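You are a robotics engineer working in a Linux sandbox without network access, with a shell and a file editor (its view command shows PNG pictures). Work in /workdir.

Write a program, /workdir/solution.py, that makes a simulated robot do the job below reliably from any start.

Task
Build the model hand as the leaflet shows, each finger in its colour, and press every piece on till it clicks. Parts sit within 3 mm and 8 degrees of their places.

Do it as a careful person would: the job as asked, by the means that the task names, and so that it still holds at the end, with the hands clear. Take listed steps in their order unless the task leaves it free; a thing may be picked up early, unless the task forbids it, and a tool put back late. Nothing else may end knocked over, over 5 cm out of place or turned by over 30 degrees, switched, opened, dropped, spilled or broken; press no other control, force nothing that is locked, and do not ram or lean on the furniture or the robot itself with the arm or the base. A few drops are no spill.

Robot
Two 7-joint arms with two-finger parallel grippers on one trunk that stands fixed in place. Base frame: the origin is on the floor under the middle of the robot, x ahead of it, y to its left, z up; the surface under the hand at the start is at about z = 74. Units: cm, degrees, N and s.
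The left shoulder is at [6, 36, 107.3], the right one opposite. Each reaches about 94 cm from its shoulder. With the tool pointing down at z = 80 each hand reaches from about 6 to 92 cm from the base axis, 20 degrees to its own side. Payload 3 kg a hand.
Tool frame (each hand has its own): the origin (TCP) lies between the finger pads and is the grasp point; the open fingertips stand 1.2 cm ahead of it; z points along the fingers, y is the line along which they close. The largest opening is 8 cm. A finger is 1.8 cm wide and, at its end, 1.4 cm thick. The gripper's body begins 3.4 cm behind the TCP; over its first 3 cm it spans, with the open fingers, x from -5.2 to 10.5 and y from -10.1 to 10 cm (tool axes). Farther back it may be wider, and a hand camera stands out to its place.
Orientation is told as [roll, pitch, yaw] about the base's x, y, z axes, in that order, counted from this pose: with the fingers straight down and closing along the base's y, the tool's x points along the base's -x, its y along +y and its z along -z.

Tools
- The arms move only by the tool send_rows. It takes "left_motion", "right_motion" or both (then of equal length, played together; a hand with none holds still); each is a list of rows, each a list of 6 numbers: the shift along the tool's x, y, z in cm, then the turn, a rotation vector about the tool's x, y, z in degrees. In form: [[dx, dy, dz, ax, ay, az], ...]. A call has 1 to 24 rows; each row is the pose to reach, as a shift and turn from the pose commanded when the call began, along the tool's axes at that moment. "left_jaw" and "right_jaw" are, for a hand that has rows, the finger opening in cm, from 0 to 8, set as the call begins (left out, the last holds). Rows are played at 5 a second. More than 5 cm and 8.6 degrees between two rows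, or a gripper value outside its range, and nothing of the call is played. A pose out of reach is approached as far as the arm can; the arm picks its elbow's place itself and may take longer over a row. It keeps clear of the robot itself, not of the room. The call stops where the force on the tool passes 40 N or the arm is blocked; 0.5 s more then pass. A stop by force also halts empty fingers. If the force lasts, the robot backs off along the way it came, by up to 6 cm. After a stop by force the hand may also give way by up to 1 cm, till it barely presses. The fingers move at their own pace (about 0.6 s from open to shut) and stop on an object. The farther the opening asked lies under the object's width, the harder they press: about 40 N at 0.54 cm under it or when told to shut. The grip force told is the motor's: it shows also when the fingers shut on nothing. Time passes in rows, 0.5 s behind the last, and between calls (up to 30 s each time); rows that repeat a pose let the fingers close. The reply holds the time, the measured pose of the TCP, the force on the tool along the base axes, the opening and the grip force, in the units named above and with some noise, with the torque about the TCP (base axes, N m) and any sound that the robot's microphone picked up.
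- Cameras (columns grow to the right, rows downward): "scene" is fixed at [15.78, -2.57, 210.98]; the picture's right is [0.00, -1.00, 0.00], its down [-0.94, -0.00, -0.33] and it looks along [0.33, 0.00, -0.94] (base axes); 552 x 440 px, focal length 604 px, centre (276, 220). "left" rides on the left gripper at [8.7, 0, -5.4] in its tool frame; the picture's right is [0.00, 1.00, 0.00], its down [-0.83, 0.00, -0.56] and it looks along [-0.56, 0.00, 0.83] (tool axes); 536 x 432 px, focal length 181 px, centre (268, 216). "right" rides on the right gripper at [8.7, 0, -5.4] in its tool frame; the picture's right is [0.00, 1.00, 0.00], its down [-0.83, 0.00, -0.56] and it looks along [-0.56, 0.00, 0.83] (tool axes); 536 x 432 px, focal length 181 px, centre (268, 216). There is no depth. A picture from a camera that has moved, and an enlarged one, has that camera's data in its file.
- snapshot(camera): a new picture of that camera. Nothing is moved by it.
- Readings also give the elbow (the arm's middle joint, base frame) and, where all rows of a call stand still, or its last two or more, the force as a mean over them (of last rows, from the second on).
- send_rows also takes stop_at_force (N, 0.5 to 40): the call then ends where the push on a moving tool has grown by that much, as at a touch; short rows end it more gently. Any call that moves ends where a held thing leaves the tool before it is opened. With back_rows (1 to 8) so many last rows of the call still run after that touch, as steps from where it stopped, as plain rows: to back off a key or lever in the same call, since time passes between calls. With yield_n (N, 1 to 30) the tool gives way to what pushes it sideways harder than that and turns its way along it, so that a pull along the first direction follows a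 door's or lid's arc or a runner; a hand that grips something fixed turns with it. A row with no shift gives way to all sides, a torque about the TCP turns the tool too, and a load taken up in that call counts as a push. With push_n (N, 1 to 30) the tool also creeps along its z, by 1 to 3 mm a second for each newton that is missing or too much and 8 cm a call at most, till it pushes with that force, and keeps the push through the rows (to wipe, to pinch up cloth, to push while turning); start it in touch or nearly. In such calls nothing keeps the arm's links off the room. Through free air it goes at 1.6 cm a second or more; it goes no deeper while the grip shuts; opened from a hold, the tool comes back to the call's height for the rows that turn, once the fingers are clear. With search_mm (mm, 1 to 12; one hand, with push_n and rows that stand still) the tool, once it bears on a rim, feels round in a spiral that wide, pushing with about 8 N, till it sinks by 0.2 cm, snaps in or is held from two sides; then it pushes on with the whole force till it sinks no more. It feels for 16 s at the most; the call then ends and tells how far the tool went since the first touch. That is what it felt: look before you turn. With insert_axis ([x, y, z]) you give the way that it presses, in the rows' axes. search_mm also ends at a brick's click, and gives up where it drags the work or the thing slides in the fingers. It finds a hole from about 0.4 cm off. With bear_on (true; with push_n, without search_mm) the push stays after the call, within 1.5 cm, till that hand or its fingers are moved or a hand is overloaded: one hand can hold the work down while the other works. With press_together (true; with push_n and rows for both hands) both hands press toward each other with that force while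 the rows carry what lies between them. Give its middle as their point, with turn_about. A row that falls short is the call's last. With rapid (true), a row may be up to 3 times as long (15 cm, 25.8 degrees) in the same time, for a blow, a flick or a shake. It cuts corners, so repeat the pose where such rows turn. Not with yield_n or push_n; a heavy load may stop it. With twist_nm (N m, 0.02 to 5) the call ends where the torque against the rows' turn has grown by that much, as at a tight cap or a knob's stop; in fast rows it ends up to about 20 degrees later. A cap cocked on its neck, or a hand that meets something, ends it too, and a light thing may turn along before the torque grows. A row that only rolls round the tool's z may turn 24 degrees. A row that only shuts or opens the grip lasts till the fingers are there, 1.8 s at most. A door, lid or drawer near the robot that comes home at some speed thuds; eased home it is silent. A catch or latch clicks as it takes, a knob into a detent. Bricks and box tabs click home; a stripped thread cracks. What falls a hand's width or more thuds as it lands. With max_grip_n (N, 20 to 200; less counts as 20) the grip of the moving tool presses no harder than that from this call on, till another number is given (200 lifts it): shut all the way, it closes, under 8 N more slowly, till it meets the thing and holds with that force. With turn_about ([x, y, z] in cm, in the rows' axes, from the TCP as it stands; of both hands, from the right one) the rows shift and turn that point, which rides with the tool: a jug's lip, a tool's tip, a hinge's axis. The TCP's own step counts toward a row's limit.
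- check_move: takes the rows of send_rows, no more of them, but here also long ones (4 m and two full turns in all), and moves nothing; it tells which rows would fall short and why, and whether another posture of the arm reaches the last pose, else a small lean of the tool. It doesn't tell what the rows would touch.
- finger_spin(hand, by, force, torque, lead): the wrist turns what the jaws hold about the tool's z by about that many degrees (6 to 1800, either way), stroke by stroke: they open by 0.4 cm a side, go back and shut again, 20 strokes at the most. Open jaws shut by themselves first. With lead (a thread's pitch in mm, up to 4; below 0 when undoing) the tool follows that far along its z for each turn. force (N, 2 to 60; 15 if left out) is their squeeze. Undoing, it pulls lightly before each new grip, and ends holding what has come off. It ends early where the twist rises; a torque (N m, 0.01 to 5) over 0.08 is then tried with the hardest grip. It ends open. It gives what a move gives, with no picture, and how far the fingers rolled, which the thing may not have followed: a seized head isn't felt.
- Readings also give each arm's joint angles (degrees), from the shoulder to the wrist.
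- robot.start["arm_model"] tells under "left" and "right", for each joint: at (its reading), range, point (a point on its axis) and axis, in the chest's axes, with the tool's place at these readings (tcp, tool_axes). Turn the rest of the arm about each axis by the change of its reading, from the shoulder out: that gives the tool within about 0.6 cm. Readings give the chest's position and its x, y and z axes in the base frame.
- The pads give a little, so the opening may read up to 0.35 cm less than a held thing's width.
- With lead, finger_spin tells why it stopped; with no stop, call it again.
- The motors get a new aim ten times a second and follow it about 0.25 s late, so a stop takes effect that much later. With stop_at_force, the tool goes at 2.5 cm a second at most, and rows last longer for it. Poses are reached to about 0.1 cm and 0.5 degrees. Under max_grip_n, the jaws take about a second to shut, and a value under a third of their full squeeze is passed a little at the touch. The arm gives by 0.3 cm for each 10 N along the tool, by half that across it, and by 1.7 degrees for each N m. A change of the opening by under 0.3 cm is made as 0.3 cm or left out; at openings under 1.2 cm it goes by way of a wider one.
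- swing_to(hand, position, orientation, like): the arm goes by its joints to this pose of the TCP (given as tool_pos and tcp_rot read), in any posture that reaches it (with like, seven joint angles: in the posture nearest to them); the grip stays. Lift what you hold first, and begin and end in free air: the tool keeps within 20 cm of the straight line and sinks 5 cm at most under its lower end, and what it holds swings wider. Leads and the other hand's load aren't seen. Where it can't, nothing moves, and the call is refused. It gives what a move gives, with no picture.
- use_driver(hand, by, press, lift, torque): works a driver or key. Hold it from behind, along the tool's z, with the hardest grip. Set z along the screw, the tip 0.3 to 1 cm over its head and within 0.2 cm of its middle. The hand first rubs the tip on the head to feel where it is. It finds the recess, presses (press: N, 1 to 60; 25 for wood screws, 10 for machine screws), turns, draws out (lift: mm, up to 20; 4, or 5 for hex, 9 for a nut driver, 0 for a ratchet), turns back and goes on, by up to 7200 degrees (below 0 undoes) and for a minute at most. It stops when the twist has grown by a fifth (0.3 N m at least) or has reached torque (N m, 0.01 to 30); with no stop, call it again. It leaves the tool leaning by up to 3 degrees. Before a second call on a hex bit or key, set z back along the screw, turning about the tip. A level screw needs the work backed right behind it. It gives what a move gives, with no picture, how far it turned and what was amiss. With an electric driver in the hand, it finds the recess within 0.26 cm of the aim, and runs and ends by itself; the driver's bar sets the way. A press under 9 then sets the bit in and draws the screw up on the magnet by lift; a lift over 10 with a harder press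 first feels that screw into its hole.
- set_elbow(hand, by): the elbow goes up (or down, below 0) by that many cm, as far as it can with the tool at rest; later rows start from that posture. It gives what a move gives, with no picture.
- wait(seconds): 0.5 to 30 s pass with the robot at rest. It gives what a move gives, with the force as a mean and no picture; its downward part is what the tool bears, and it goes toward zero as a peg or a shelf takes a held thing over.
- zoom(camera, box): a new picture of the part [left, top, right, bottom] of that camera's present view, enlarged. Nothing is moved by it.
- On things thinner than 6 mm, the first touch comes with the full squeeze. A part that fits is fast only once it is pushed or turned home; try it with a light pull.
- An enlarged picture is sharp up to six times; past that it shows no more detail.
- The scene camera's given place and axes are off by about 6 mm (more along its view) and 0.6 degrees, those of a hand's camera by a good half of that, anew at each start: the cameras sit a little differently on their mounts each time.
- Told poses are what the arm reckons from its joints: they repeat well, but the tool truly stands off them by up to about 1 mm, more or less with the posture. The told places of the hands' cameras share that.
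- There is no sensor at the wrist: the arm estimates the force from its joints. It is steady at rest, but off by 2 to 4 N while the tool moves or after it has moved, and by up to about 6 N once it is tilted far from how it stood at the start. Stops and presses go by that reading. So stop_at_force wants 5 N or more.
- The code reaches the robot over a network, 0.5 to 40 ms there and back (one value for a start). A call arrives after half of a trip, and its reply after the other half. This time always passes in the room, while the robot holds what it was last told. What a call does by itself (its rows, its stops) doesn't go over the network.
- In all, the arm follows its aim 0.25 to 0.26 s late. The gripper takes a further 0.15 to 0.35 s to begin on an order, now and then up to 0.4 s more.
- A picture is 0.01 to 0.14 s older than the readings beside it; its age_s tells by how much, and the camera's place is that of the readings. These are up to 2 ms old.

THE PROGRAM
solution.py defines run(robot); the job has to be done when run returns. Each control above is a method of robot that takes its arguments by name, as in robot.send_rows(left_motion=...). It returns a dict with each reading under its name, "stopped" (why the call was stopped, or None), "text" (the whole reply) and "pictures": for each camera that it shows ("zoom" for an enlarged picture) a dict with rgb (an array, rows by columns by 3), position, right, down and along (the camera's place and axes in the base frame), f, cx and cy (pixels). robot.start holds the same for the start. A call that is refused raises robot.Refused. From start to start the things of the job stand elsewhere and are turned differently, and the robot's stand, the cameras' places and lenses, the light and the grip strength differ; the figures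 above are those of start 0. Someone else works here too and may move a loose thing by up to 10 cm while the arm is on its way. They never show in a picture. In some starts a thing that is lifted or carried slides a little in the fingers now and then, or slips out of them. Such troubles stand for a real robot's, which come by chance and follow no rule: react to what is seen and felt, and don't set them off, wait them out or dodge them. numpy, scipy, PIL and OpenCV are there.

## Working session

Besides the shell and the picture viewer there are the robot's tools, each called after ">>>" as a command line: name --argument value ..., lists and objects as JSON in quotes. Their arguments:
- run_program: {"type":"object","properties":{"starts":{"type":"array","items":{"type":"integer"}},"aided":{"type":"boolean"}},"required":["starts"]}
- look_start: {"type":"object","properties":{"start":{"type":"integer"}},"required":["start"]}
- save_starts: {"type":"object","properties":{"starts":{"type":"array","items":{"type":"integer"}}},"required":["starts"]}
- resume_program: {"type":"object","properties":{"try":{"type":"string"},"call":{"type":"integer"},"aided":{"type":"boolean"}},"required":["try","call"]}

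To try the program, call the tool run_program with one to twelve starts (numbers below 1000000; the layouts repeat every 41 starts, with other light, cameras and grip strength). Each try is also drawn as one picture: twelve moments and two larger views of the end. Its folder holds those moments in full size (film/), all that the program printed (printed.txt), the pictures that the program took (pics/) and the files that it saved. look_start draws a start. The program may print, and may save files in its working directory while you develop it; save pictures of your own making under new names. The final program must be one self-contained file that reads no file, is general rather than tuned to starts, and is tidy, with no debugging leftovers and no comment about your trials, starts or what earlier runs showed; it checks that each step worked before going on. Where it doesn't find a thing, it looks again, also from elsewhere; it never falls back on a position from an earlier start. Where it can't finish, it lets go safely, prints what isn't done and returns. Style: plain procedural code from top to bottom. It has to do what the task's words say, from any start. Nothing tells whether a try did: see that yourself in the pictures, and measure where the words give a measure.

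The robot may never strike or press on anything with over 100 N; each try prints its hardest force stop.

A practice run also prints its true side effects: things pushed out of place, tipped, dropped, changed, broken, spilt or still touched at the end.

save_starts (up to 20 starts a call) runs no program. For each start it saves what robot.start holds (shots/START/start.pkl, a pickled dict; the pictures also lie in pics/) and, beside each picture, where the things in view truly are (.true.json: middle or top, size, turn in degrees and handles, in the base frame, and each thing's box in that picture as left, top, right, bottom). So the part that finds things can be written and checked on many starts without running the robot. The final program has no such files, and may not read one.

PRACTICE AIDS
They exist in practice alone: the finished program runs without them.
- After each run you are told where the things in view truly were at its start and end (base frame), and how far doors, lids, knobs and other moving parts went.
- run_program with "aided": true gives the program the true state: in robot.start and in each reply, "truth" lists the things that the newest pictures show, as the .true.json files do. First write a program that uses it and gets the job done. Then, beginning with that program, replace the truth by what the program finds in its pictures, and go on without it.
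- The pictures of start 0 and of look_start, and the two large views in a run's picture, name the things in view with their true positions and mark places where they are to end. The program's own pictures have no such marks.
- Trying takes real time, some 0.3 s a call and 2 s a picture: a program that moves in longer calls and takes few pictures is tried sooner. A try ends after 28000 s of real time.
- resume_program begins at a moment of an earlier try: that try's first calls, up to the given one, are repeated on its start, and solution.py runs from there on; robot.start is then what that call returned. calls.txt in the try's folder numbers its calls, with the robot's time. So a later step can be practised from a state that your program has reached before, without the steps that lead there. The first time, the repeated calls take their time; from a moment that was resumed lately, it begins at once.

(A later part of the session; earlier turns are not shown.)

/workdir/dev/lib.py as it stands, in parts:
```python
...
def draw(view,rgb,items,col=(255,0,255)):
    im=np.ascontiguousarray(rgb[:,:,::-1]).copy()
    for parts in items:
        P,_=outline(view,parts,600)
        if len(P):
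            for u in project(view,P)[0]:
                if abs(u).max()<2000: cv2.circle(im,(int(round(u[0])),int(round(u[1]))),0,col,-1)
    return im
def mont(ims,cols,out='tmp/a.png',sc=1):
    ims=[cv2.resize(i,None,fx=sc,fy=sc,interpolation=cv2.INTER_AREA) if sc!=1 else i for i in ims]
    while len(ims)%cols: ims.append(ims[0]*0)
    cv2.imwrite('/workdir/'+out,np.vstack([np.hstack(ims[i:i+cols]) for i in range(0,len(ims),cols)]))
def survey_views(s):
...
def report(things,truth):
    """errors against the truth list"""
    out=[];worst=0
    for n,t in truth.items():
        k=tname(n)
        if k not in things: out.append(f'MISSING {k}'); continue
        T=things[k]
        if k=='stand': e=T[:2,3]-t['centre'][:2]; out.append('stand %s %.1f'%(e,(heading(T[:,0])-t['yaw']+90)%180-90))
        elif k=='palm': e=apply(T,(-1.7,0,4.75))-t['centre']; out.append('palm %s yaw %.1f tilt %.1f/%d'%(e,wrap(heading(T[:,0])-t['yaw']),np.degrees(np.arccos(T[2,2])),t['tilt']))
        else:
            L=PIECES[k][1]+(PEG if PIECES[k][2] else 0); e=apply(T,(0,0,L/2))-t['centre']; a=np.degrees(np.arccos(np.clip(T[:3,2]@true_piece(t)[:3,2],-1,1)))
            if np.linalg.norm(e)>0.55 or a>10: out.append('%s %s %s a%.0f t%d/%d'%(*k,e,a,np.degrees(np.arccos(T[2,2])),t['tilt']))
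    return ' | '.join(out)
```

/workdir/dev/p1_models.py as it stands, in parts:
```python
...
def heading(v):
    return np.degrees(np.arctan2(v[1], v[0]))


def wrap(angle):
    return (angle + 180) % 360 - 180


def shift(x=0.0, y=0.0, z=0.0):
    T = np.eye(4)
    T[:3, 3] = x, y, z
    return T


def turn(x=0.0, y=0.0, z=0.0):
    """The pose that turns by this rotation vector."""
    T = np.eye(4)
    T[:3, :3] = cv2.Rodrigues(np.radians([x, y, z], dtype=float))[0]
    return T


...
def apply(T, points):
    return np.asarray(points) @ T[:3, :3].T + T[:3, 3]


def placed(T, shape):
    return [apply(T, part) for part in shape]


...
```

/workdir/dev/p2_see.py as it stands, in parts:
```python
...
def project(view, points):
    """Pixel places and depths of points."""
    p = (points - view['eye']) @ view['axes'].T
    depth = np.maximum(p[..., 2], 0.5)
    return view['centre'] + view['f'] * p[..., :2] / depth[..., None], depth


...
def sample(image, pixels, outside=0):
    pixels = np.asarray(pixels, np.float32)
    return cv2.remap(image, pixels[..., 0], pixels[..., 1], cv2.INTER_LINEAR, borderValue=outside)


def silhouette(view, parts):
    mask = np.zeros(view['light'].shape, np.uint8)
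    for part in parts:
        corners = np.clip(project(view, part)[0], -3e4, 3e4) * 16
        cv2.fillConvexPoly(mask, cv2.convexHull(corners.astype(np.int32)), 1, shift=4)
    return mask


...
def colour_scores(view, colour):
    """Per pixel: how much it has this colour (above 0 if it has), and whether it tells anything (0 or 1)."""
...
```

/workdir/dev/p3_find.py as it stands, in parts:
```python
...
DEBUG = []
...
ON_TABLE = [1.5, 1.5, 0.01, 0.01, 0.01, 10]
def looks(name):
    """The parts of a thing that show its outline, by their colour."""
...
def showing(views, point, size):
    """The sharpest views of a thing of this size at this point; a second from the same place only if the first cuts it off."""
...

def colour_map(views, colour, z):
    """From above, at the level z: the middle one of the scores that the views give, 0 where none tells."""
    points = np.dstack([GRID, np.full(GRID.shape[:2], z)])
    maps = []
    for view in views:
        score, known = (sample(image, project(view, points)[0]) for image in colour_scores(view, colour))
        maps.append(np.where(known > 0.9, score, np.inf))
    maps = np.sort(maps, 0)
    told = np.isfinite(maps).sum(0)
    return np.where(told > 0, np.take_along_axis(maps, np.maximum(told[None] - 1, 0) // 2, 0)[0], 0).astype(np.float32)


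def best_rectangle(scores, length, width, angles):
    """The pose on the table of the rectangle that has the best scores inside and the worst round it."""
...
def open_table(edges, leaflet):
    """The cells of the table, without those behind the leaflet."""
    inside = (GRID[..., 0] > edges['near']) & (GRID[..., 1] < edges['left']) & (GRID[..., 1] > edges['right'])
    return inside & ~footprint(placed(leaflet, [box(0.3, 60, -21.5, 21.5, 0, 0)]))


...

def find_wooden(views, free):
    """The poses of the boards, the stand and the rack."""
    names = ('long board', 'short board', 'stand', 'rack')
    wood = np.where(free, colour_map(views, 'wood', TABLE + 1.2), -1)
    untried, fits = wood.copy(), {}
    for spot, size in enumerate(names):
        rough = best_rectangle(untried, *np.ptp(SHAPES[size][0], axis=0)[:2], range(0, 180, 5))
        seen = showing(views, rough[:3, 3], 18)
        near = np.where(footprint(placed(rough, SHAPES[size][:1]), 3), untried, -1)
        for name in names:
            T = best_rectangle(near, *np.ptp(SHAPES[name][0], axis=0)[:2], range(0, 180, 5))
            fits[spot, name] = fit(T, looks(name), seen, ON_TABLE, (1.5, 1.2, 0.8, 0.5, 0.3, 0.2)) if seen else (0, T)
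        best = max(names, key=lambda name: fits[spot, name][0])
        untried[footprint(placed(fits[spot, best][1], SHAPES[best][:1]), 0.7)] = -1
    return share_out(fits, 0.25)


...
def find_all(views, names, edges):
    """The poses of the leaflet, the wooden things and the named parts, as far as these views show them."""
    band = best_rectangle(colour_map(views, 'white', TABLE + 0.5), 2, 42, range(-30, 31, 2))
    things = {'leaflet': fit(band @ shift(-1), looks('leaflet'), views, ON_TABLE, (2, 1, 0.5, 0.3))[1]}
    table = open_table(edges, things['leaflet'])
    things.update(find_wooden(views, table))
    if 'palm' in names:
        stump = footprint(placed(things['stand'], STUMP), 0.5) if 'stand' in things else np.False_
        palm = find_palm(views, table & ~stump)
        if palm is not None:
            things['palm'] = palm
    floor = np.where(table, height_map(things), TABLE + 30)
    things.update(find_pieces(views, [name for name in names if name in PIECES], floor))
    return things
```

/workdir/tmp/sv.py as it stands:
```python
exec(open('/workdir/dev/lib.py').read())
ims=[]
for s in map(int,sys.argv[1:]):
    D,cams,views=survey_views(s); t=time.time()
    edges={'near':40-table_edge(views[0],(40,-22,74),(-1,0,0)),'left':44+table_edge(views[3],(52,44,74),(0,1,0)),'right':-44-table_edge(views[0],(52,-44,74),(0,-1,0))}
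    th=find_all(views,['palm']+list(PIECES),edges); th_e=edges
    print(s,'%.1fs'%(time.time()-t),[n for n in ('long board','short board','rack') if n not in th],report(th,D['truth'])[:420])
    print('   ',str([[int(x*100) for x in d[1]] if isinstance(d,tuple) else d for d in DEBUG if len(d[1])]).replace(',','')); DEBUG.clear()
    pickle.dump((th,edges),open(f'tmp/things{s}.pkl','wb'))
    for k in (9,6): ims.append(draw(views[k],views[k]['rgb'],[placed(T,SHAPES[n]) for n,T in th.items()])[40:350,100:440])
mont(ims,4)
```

View /workdir/tmp/a.png

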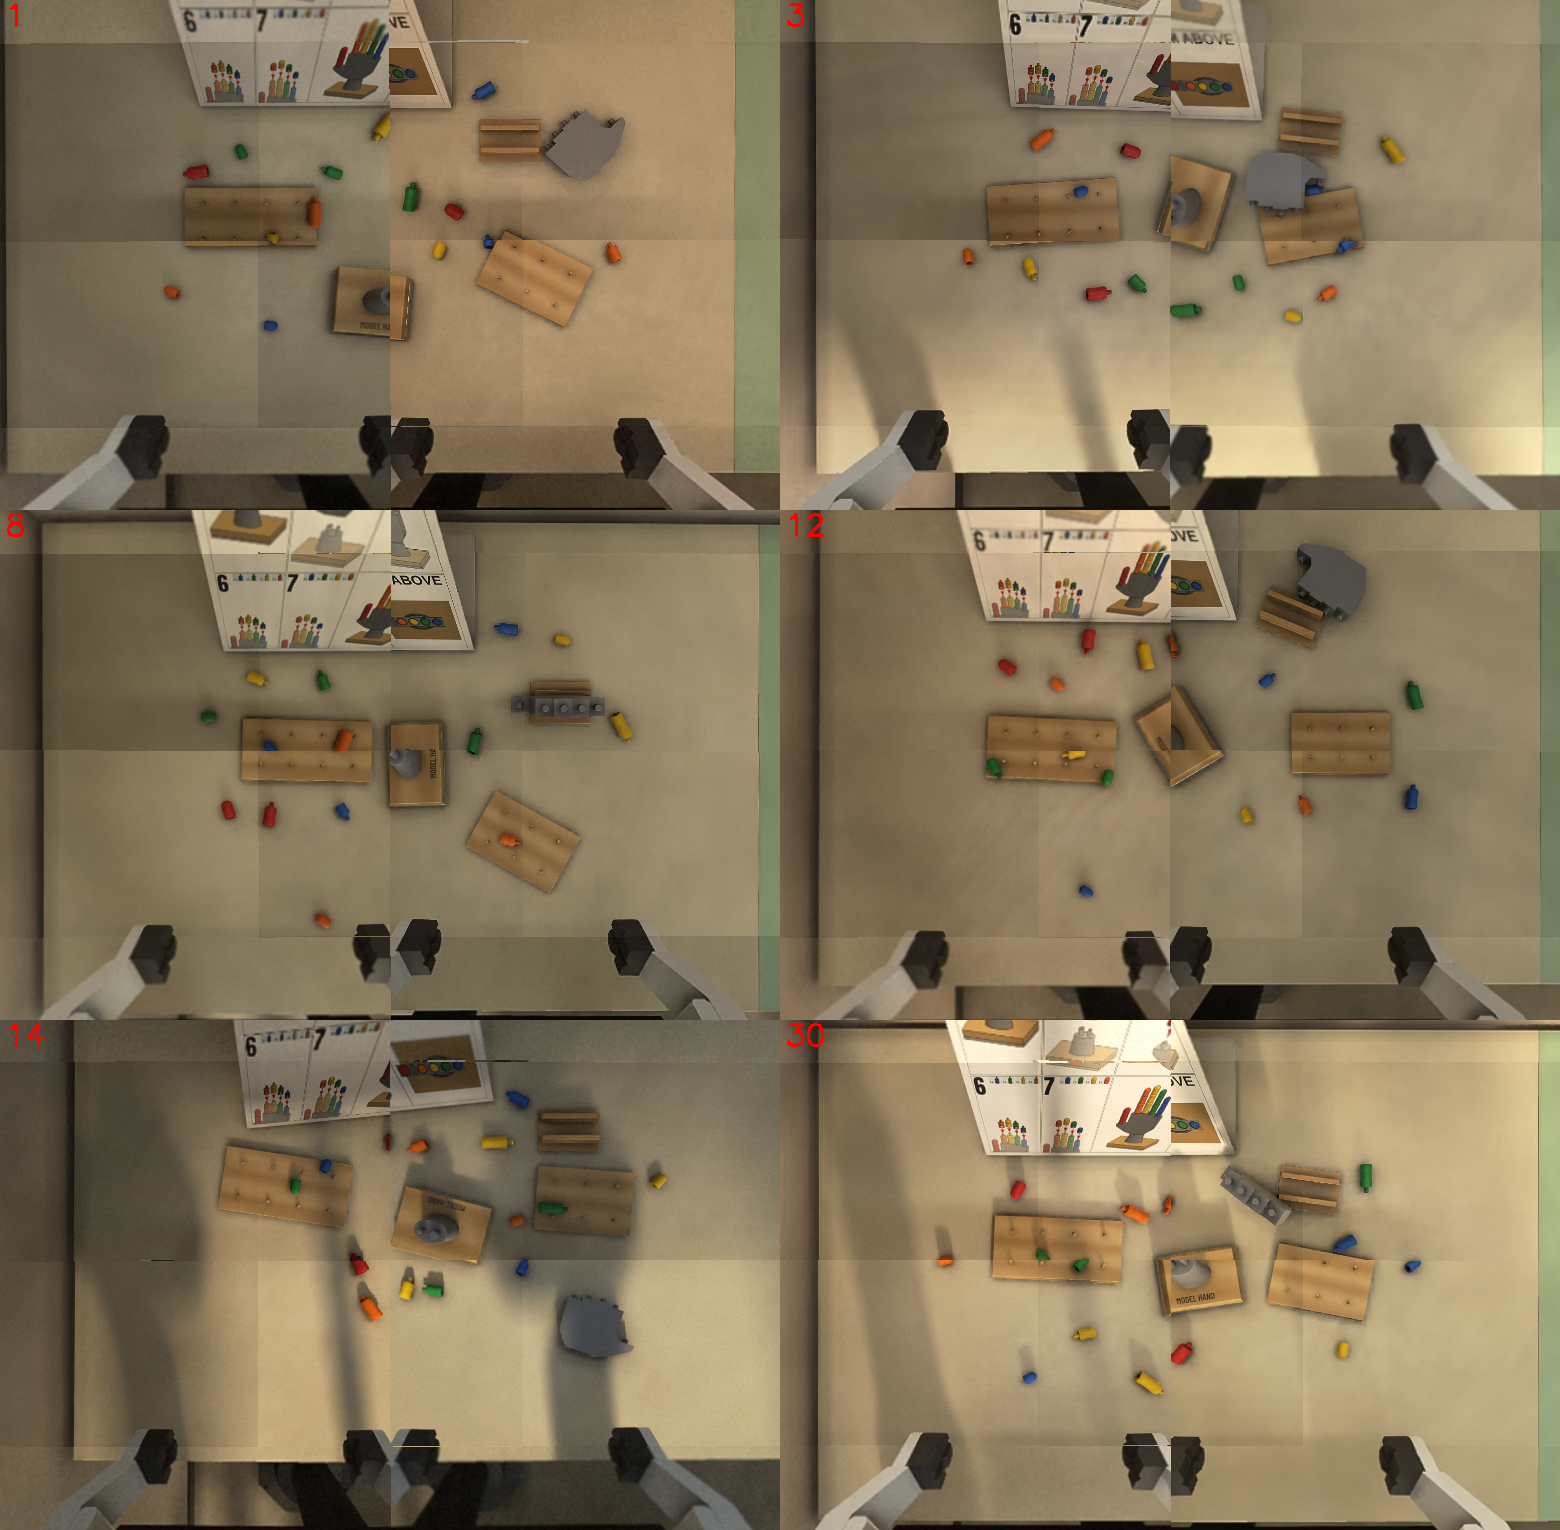

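```bash
cd /workdir; python - <<'E'
import re
s=open('dev/p3_find.py').read()
s=s.replace('''def colour_map(views, colour, z):
    """From above, at the level z: the middle one of the scores that the views give, 0 where none tells."""''','''def colour_map(views, colour, z, rank=0.5):
    """From above, at the level z: of the scores that the views give the middle one (rank 0: the least), 0 where none tells."""''')
s=s.replace("np.maximum(told[None] - 1, 0) // 2, 0)[0]","(rank * np.maximum(told[None] - 1, 0)).astype(int), 0)[0]")
old=s[s.index("    band = best_rectangle(colour_map(views, 'white'"):s.index("    table = open_table(edges, things['leaflet'])")]
s=s.replace(old,"    things = {'leaflet': find_leaflet(views)}\n")
s=s.replace('''def find_wooden(views, free):''','''def find_leaflet(views):
    """The leaflet's pose, from the white band along its lower edge."""
    white = colour_map(views, 'white', TABLE + 0.5, 0)
    band = best_rectangle(white, 2, 42, range(-30, 31, 2))
    found = [fit(band @ shift(x), looks('leaflet'), views, ON_TABLE, (2, 1, 0.5, 0.3)) for x in (-1, -3, -5)]
    DEBUG.append(('l', [f[0] for f in found]))
    return max(found, key=lambda f: f[0])[1]


def right_way_round(stand, views):
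    """The stand's pose or that turned by half a turn, whichever has the lettering at -y."""
    x, y = np.mgrid[-3.5:3.5:0.1, 2.9:4.4:0.1]
    marks = {-1: [0.0], 1: [0.0]}
    for view in showing(views, stand[:3, 3], 12):
        clear = view['open'] * (1 - cv2.dilate(silhouette(view, placed(stand, STUMP)), np.ones((9, 9))))
        for side in marks:
            pixels = project(view, apply(stand, np.dstack([x, side * y, 0 * x + 2])))[0]
            light, seen = sample(view['light'], pixels), sample(clear, pixels) > 0.9
            if seen.mean() > 0.5:
                marks[side].append(np.median(abs(light[3:] - light[:-3])[seen[3:] & seen[:-3]]))
    DEBUG.append(('s', [10 * max(marks[-1]), 10 * max(marks[1])]))
    return stand if max(marks[-1]) > max(marks[1]) else stand @ turn(z=180)


def find_wooden(views, free):''')
s=s.replace('''    things.update(find_wooden(views, table))
''','''    things.update(find_wooden(views, table))
    if 'stand' in things:
        things['stand'] = right_way_round(things['stand'], views)
''')
open('dev/p3_find.py','w').write(s)
s=open('dev/lib.py').read()
s=s.replace("(heading(T[:,0])-t['yaw']+90)%180-90","wrap(heading(T[:,0])-t['yaw'])")
open('dev/lib.py','w').write(s)
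s=open('tmp/sv.py').read()
s=s.replace("    pickle.dump(","    print('    leaflet',th['leaflet'][:2,3],round(heading(th['leaflet'][:,0]),1))\n    pickle.dump(")
open('tmp/sv.py','w').write(s)
E
python tmp/sv.py 0 1 3 5 7 8 > tmp/o1.txt & python tmp/sv.py 12 14 18 24 30 31 > tmp/o2.txt; wait; cat tmp/o1.txt tmp/o2.txt
```

```text
0 6.7s [] stand [-0.03 -0.16] -0.1 | palm [ 0.08 -0.04 -0.16] yaw 0.0 tilt 91.1/90
    [[2 2 0] [74 87 63 61] [10 67] [63] [99 68] [95 97 92] [92 87 92] [82 79 90] [93 97 82]]
    leaflet [92.77 10.32] -10.3
1 6.3s [] stand [ 0.03 -0.01] 0.0 | palm [ 0.18 -0.09  0.06] yaw 0.3 tilt 92.5/90
    [[0 0 0] [61 57 65 62] [15 53] [71 0] [84 91] [95 82 77] [76 91 92] [97 90 93] [84 93 89]]
    leaflet [97.34 10.68] -1.3
3 6.4s [] stand [0.09 0.11] 0.6 | palm [-0.05  0.09  0.03] yaw 0.7 tilt 84.2/84 | MISSING ('blue', 'middle')
    [[0 0 0] [64 51 59 56] [58 12] [50 41] [92 98] [86 70 90] [89 95 93] [98 84 84] [97 84]]
    leaflet [ 27.23 -74.63] -1.6
5 5.9s [] stand [ 0.33 -0.16] 0.7 | palm [0.47 0.01 0.  ] yaw 0.2 tilt 87.9/90 | orange middle [0.2  0.2  0.19] a18 t106/89 | blue knuckle [0.23 0.24 0.29] a63 t26/89 | blue tip [-0.01 -0.05  0.31] a177 t93/90
    [[11 11 2] [68 79 75 69] [20 53] [73 10] [84 99] [65 89 93] [97 87 79] [91 98 88] [82 93 66]]
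    leaflet [87.17  1.01] -1.8
7 5.7s [] stand [ 0.23 -0.33] -0.1 | palm [-0.06 -0.13 -0.26] yaw 0.5 tilt 86.7/87 | green knuckle [-0.09  0.1  -0.37] a177 t87/89
    [[6 4 0] [59 82 66 72] [15 52] [82] [96 86] [98 83 77] [87 88 97] [90 89 74] [97 80 85]]
    leaflet [81.92  4.95] -0.3
8 7.0s [] stand [-0.01  0.03] -0.0 | palm [-0.15  0.12 -0.24] yaw -0.5 tilt 3.1/0 | blue knuckle [-0.41 -0.69  0.39] a175 t95/89
    [[6 5 0] [66 77 72 66] [67 11] [75 30 53] [98 89] [88 82 86] [59 89 97] [92 94 97] [90 86 61]]
    leaflet [81.76  1.22] 0.0
12 6.1s [] stand [-0.09  0.15] 0.1 | palm [-0.08  0.1  -0.08] yaw 0.1 tilt 82.7/86
    [[4 3 0] [53 80 67 54] [9 54] [56] [95 98] [61 94 98] [84 97 94] [96 95 75] [86 85 88]]
    leaflet [86.82  3.73] -0.5
14 8.0s [] stand [0.08 0.12] 0.1 | palm [-0.01  0.   -0.33] yaw 0.6 tilt 95.3/90 | yellow tip [ 0.01  0.26 -0.29] a13 t104/92 | MISSING ('blue', 'knuckle') | blue middle [27.86  1.24  0.48] a85 t94/89
    [[11 11 1] [74 79 70 67] [64 13] [23 2 0 1 57] [98 85] [89 77 85] [89 97 84] [96 89 85] [69 97 58] [41]]
    leaflet [89.41  3.48] 5.8
18 5.8s [] stand [0.09 0.1 ] -0.1 | palm [ 0.07  0.02 -0.07] yaw 0.6 tilt 1.7/0 | orange tip [-0.1   0.09  0.  ] a20 t126/130
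    [[5 1 0] [77 87 75 72] [88 9] [68 0 0] [92 67] [55 95 94] [92 98 96] [95 98 91] [94 90 98]]
    leaflet [86.93 -3.74] -0.1
24 6.2s [] stand [-0.21  0.1 ] -0.5 | palm [-0.17 -0.   -0.3 ] yaw 0.5 tilt 89.6/90
    [[0 0 0] [86 59 68 78] [55 7] [61 3 0] [98 89] [89 83 88] [95 98 88] [92 95 92] [98 58 92]]
    leaflet [105.59  30.13] -23.6
30 6.8s [] stand [0.09 0.16] -0.2 | palm [-0.08  0.07  0.07] yaw 0.4 tilt 10.7/13
    [[5 4 0] [57 61 68 37] [17 68] [60 39 0 8] [87 98] [92 94 90] [91 83 97] [87 87 72] [90 69 95]]
    leaflet [82.79  4.67] 0.0
31 5.7s [] stand [-0.25  0.08] 0.1 | palm [ 0.14  0.03 -0.21] yaw 0.2 tilt 94.7/93
    [[2 1 0] [65 79 80 52] [12 60] [47] [93 93] [94 94 81] [89 92 87] [90 93 87] [77 60 75]]
    leaflet [92.03 17.08] -7.0
```

```bash
cd /workdir; cat > tmp/t.py <<'E'
exec(open('/workdir/dev/lib.py').read())
ims=[]
for s in (0,1,3,24,31,14):
    D,cams,views=survey_views(s)
    row=[]
    for k in (0,3,6,9):
        v=views[k]; sc,kn=colour_scores(v,'white')
        im=np.ascontiguousarray(v['rgb'][:,:,::-1]).copy()
        if k in (6,9):
            row.append(im[:260,60:480]); 
            m=np.dstack([(sc>0)*255,(sc>0)*255,kn*120+(sc>0)*135]).astype(np.uint8); row.append(m[:260,60:480])
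    ims+=row
mont(ims,4,sc=0.9)
E
python tmp/t.py
```

```text
(no output)
```

View /workdir/tmp/a.png

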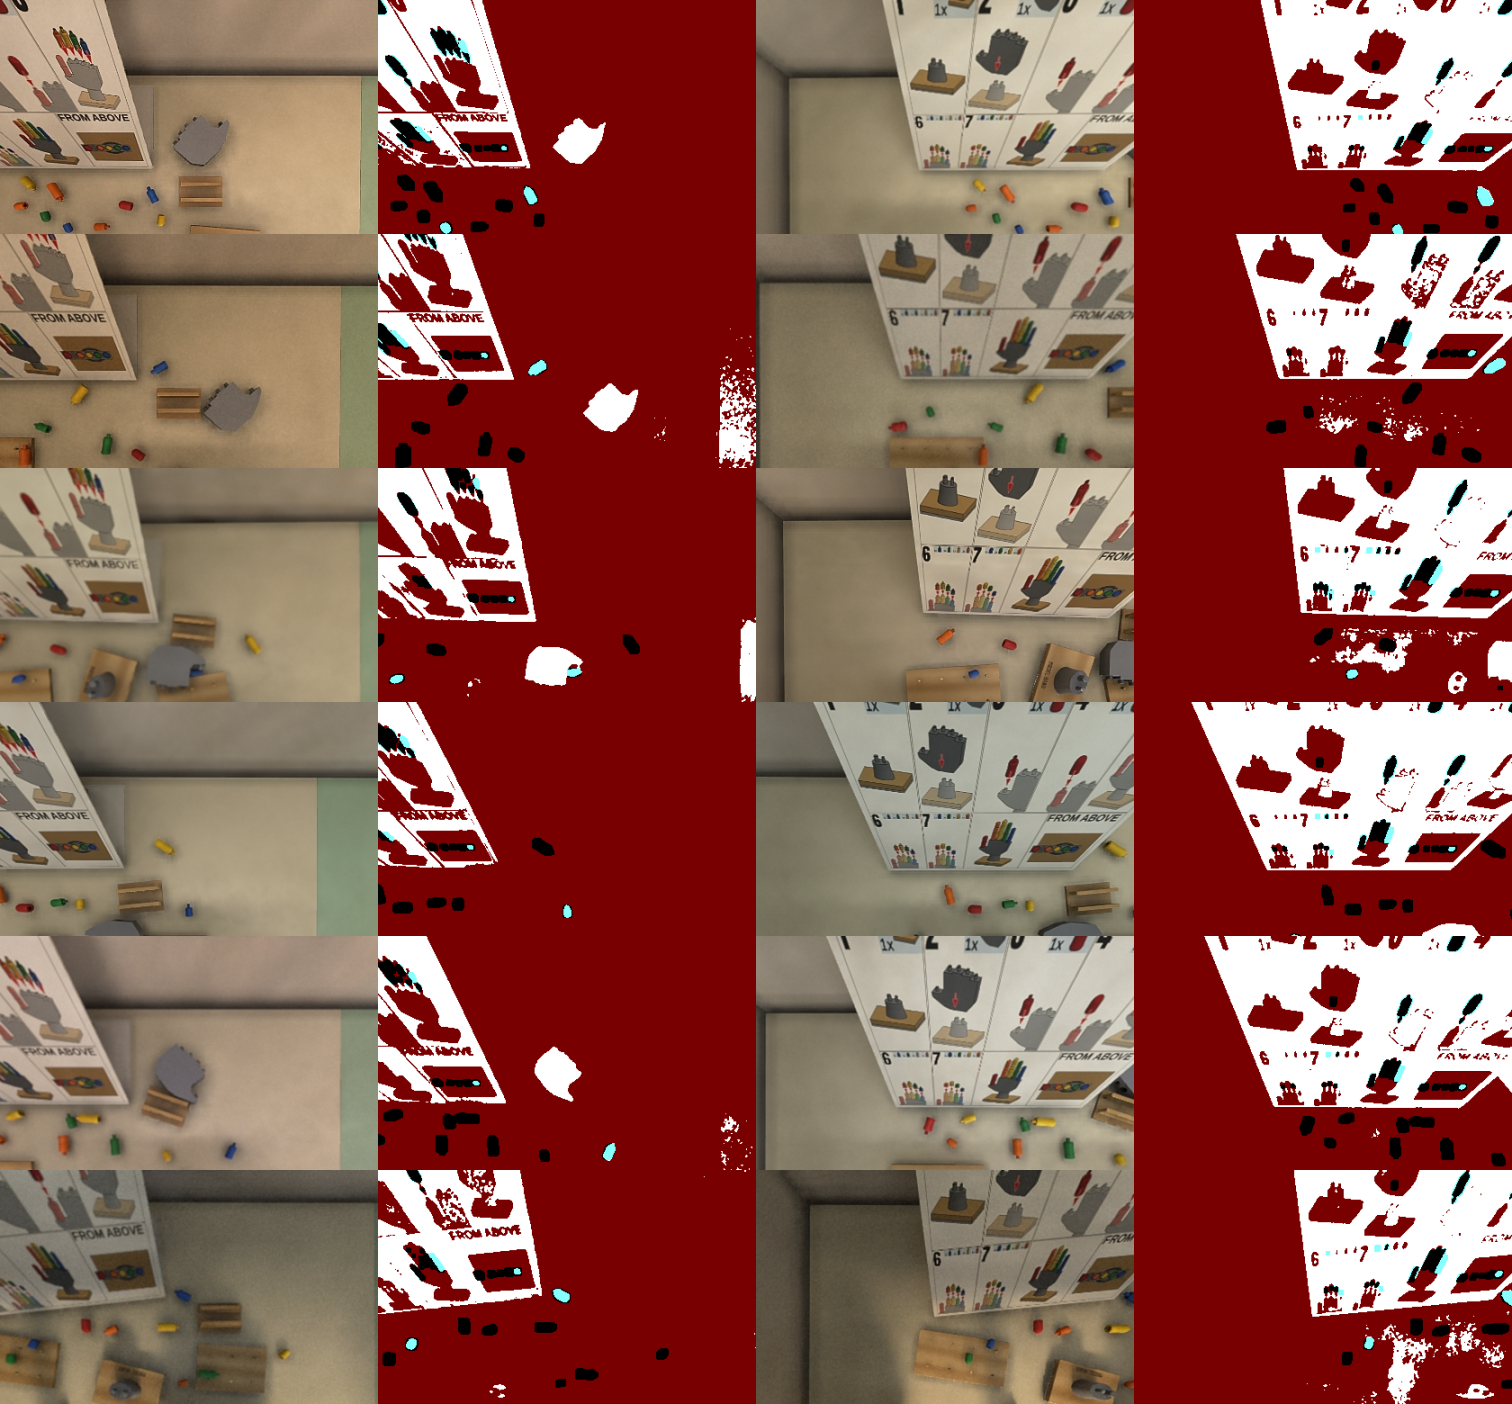

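```bash
cd /workdir; python - <<'E'
s=open('dev/p3_find.py').read()
s=s.replace('''def colour_map(views, colour, z, rank=0.5):
    """From above, at the level z: of the scores that the views give the middle one (rank 0: the least), 0 where none tells."""''','''def colour_map(views, colour, z):
    """From above, at the level z: the middle one of the scores that the views give, 0 where none tells."""''')
s=s.replace("(rank * np.maximum(told[None] - 1, 0)).astype(int), 0)[0]","np.maximum(told[None] - 1, 0) // 2, 0)[0]")
old=s[s.index("def find_leaflet"):s.index("def right_way_round")]
s=s.replace(old,'''def find_leaflet(views):
    """The leaflet's pose: where its rim is white in these views and the ground just outside is not."""
    inside, outside = (np.array([(-out, y, max(0, -out)) for y in range(-20, 21)]
                                + [(z / 4, side * (21 + out), z) for side in (-1, 1) for z in range(1, 20)]) for out in (-0.6, 0.8))
    places = np.mgrid[70:100:0.7, -20:20:0.7, TABLE:TABLE + 1].reshape(3, -1, 1).transpose(1, 2, 0)
    found = []
    for yaw in range(-24, 25, 2):
        gain = sum(sign * sample(np.clip(colour_scores(view, 'white')[0], -1, 1), project(view, places + apply(turn(z=yaw), rim))[0], -1)
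                   for view in views for sign, rim in ((1, inside), (-1, outside))).sum(1)
        found.append((gain.max(), yaw, *places[gain.argmax(), 0]))
    _, yaw, x, y, z = max(found)
    q, T = fit(shift(x, y, z) @ turn(z=yaw), looks('leaflet'), views, ON_TABLE, (1, 0.5, 0.3))
    DEBUG.append(('l', [q, _ / 300, T[0, 3] - x, T[1, 3] - y]))
    return T


''')
s=s.replace("find_leaflet(views)}","find_leaflet([views[6], views[9]])}")
open('dev/p3_find.py','w').write(s)
E
cat > tmp/t.py <<'E'
exec(open('/workdir/dev/lib.py').read())
ims=[]
for s in (0,1,3,5,7,8,12,14,18,24,30,31):
    D,cams,views=survey_views(s); t=time.time()
    T=find_leaflet([views[6],views[9]]); print(s,T[:2,3],round(heading(T[:,0]),1),np.array(DEBUG.pop()[1]),round(time.time()-t,1))
    for k in (9,6): ims.append(draw(views[k],views[k]['rgb'],[placed(T,SHAPES['leaflet'])])[:220,60:480])
mont(ims,4,sc=0.8)
E
python tmp/t.py
```

```text
0 [81.85  6.21] 0.5 [ 0.13  0.54 -0.05  0.31] 0.6
1 [87.06  9.9 ] 0.4 [0.13 0.56 0.26 0.5 ] 0.5
3 [86.21  5.  ] -1.6 [0.17 0.64 0.11 0.5 ] 0.4
5 [87.03  1.06] -1.8 [0.3  0.7  0.23 0.06] 0.4
7 [81.9   9.69] -0.2 [ 0.18  0.64 -0.    0.29] 0.4
8 [81.7   6.55] 0.2 [ 0.2   0.59 -0.2  -0.05] 0.4
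12 [86.8   9.01] -0.3 [0.15 0.64 0.   0.31] 0.6
14 [89.45  3.47] 5.9 [ 0.29  0.66 -0.15  0.37] 0.5
18 [86.84  2.1 ] 0.2 [0.23 0.7  0.04 0.4 ] 0.5
24 [81.98 12.78] 0.7 [0.12 0.44 0.08 0.58] 0.5
30 [82.72  9.24] 0.4 [0.15 0.6  0.12 0.54] 0.4
31 [81.69 10.04] 0.2 [ 0.13  0.4  -0.21 -0.06] 0.5
```

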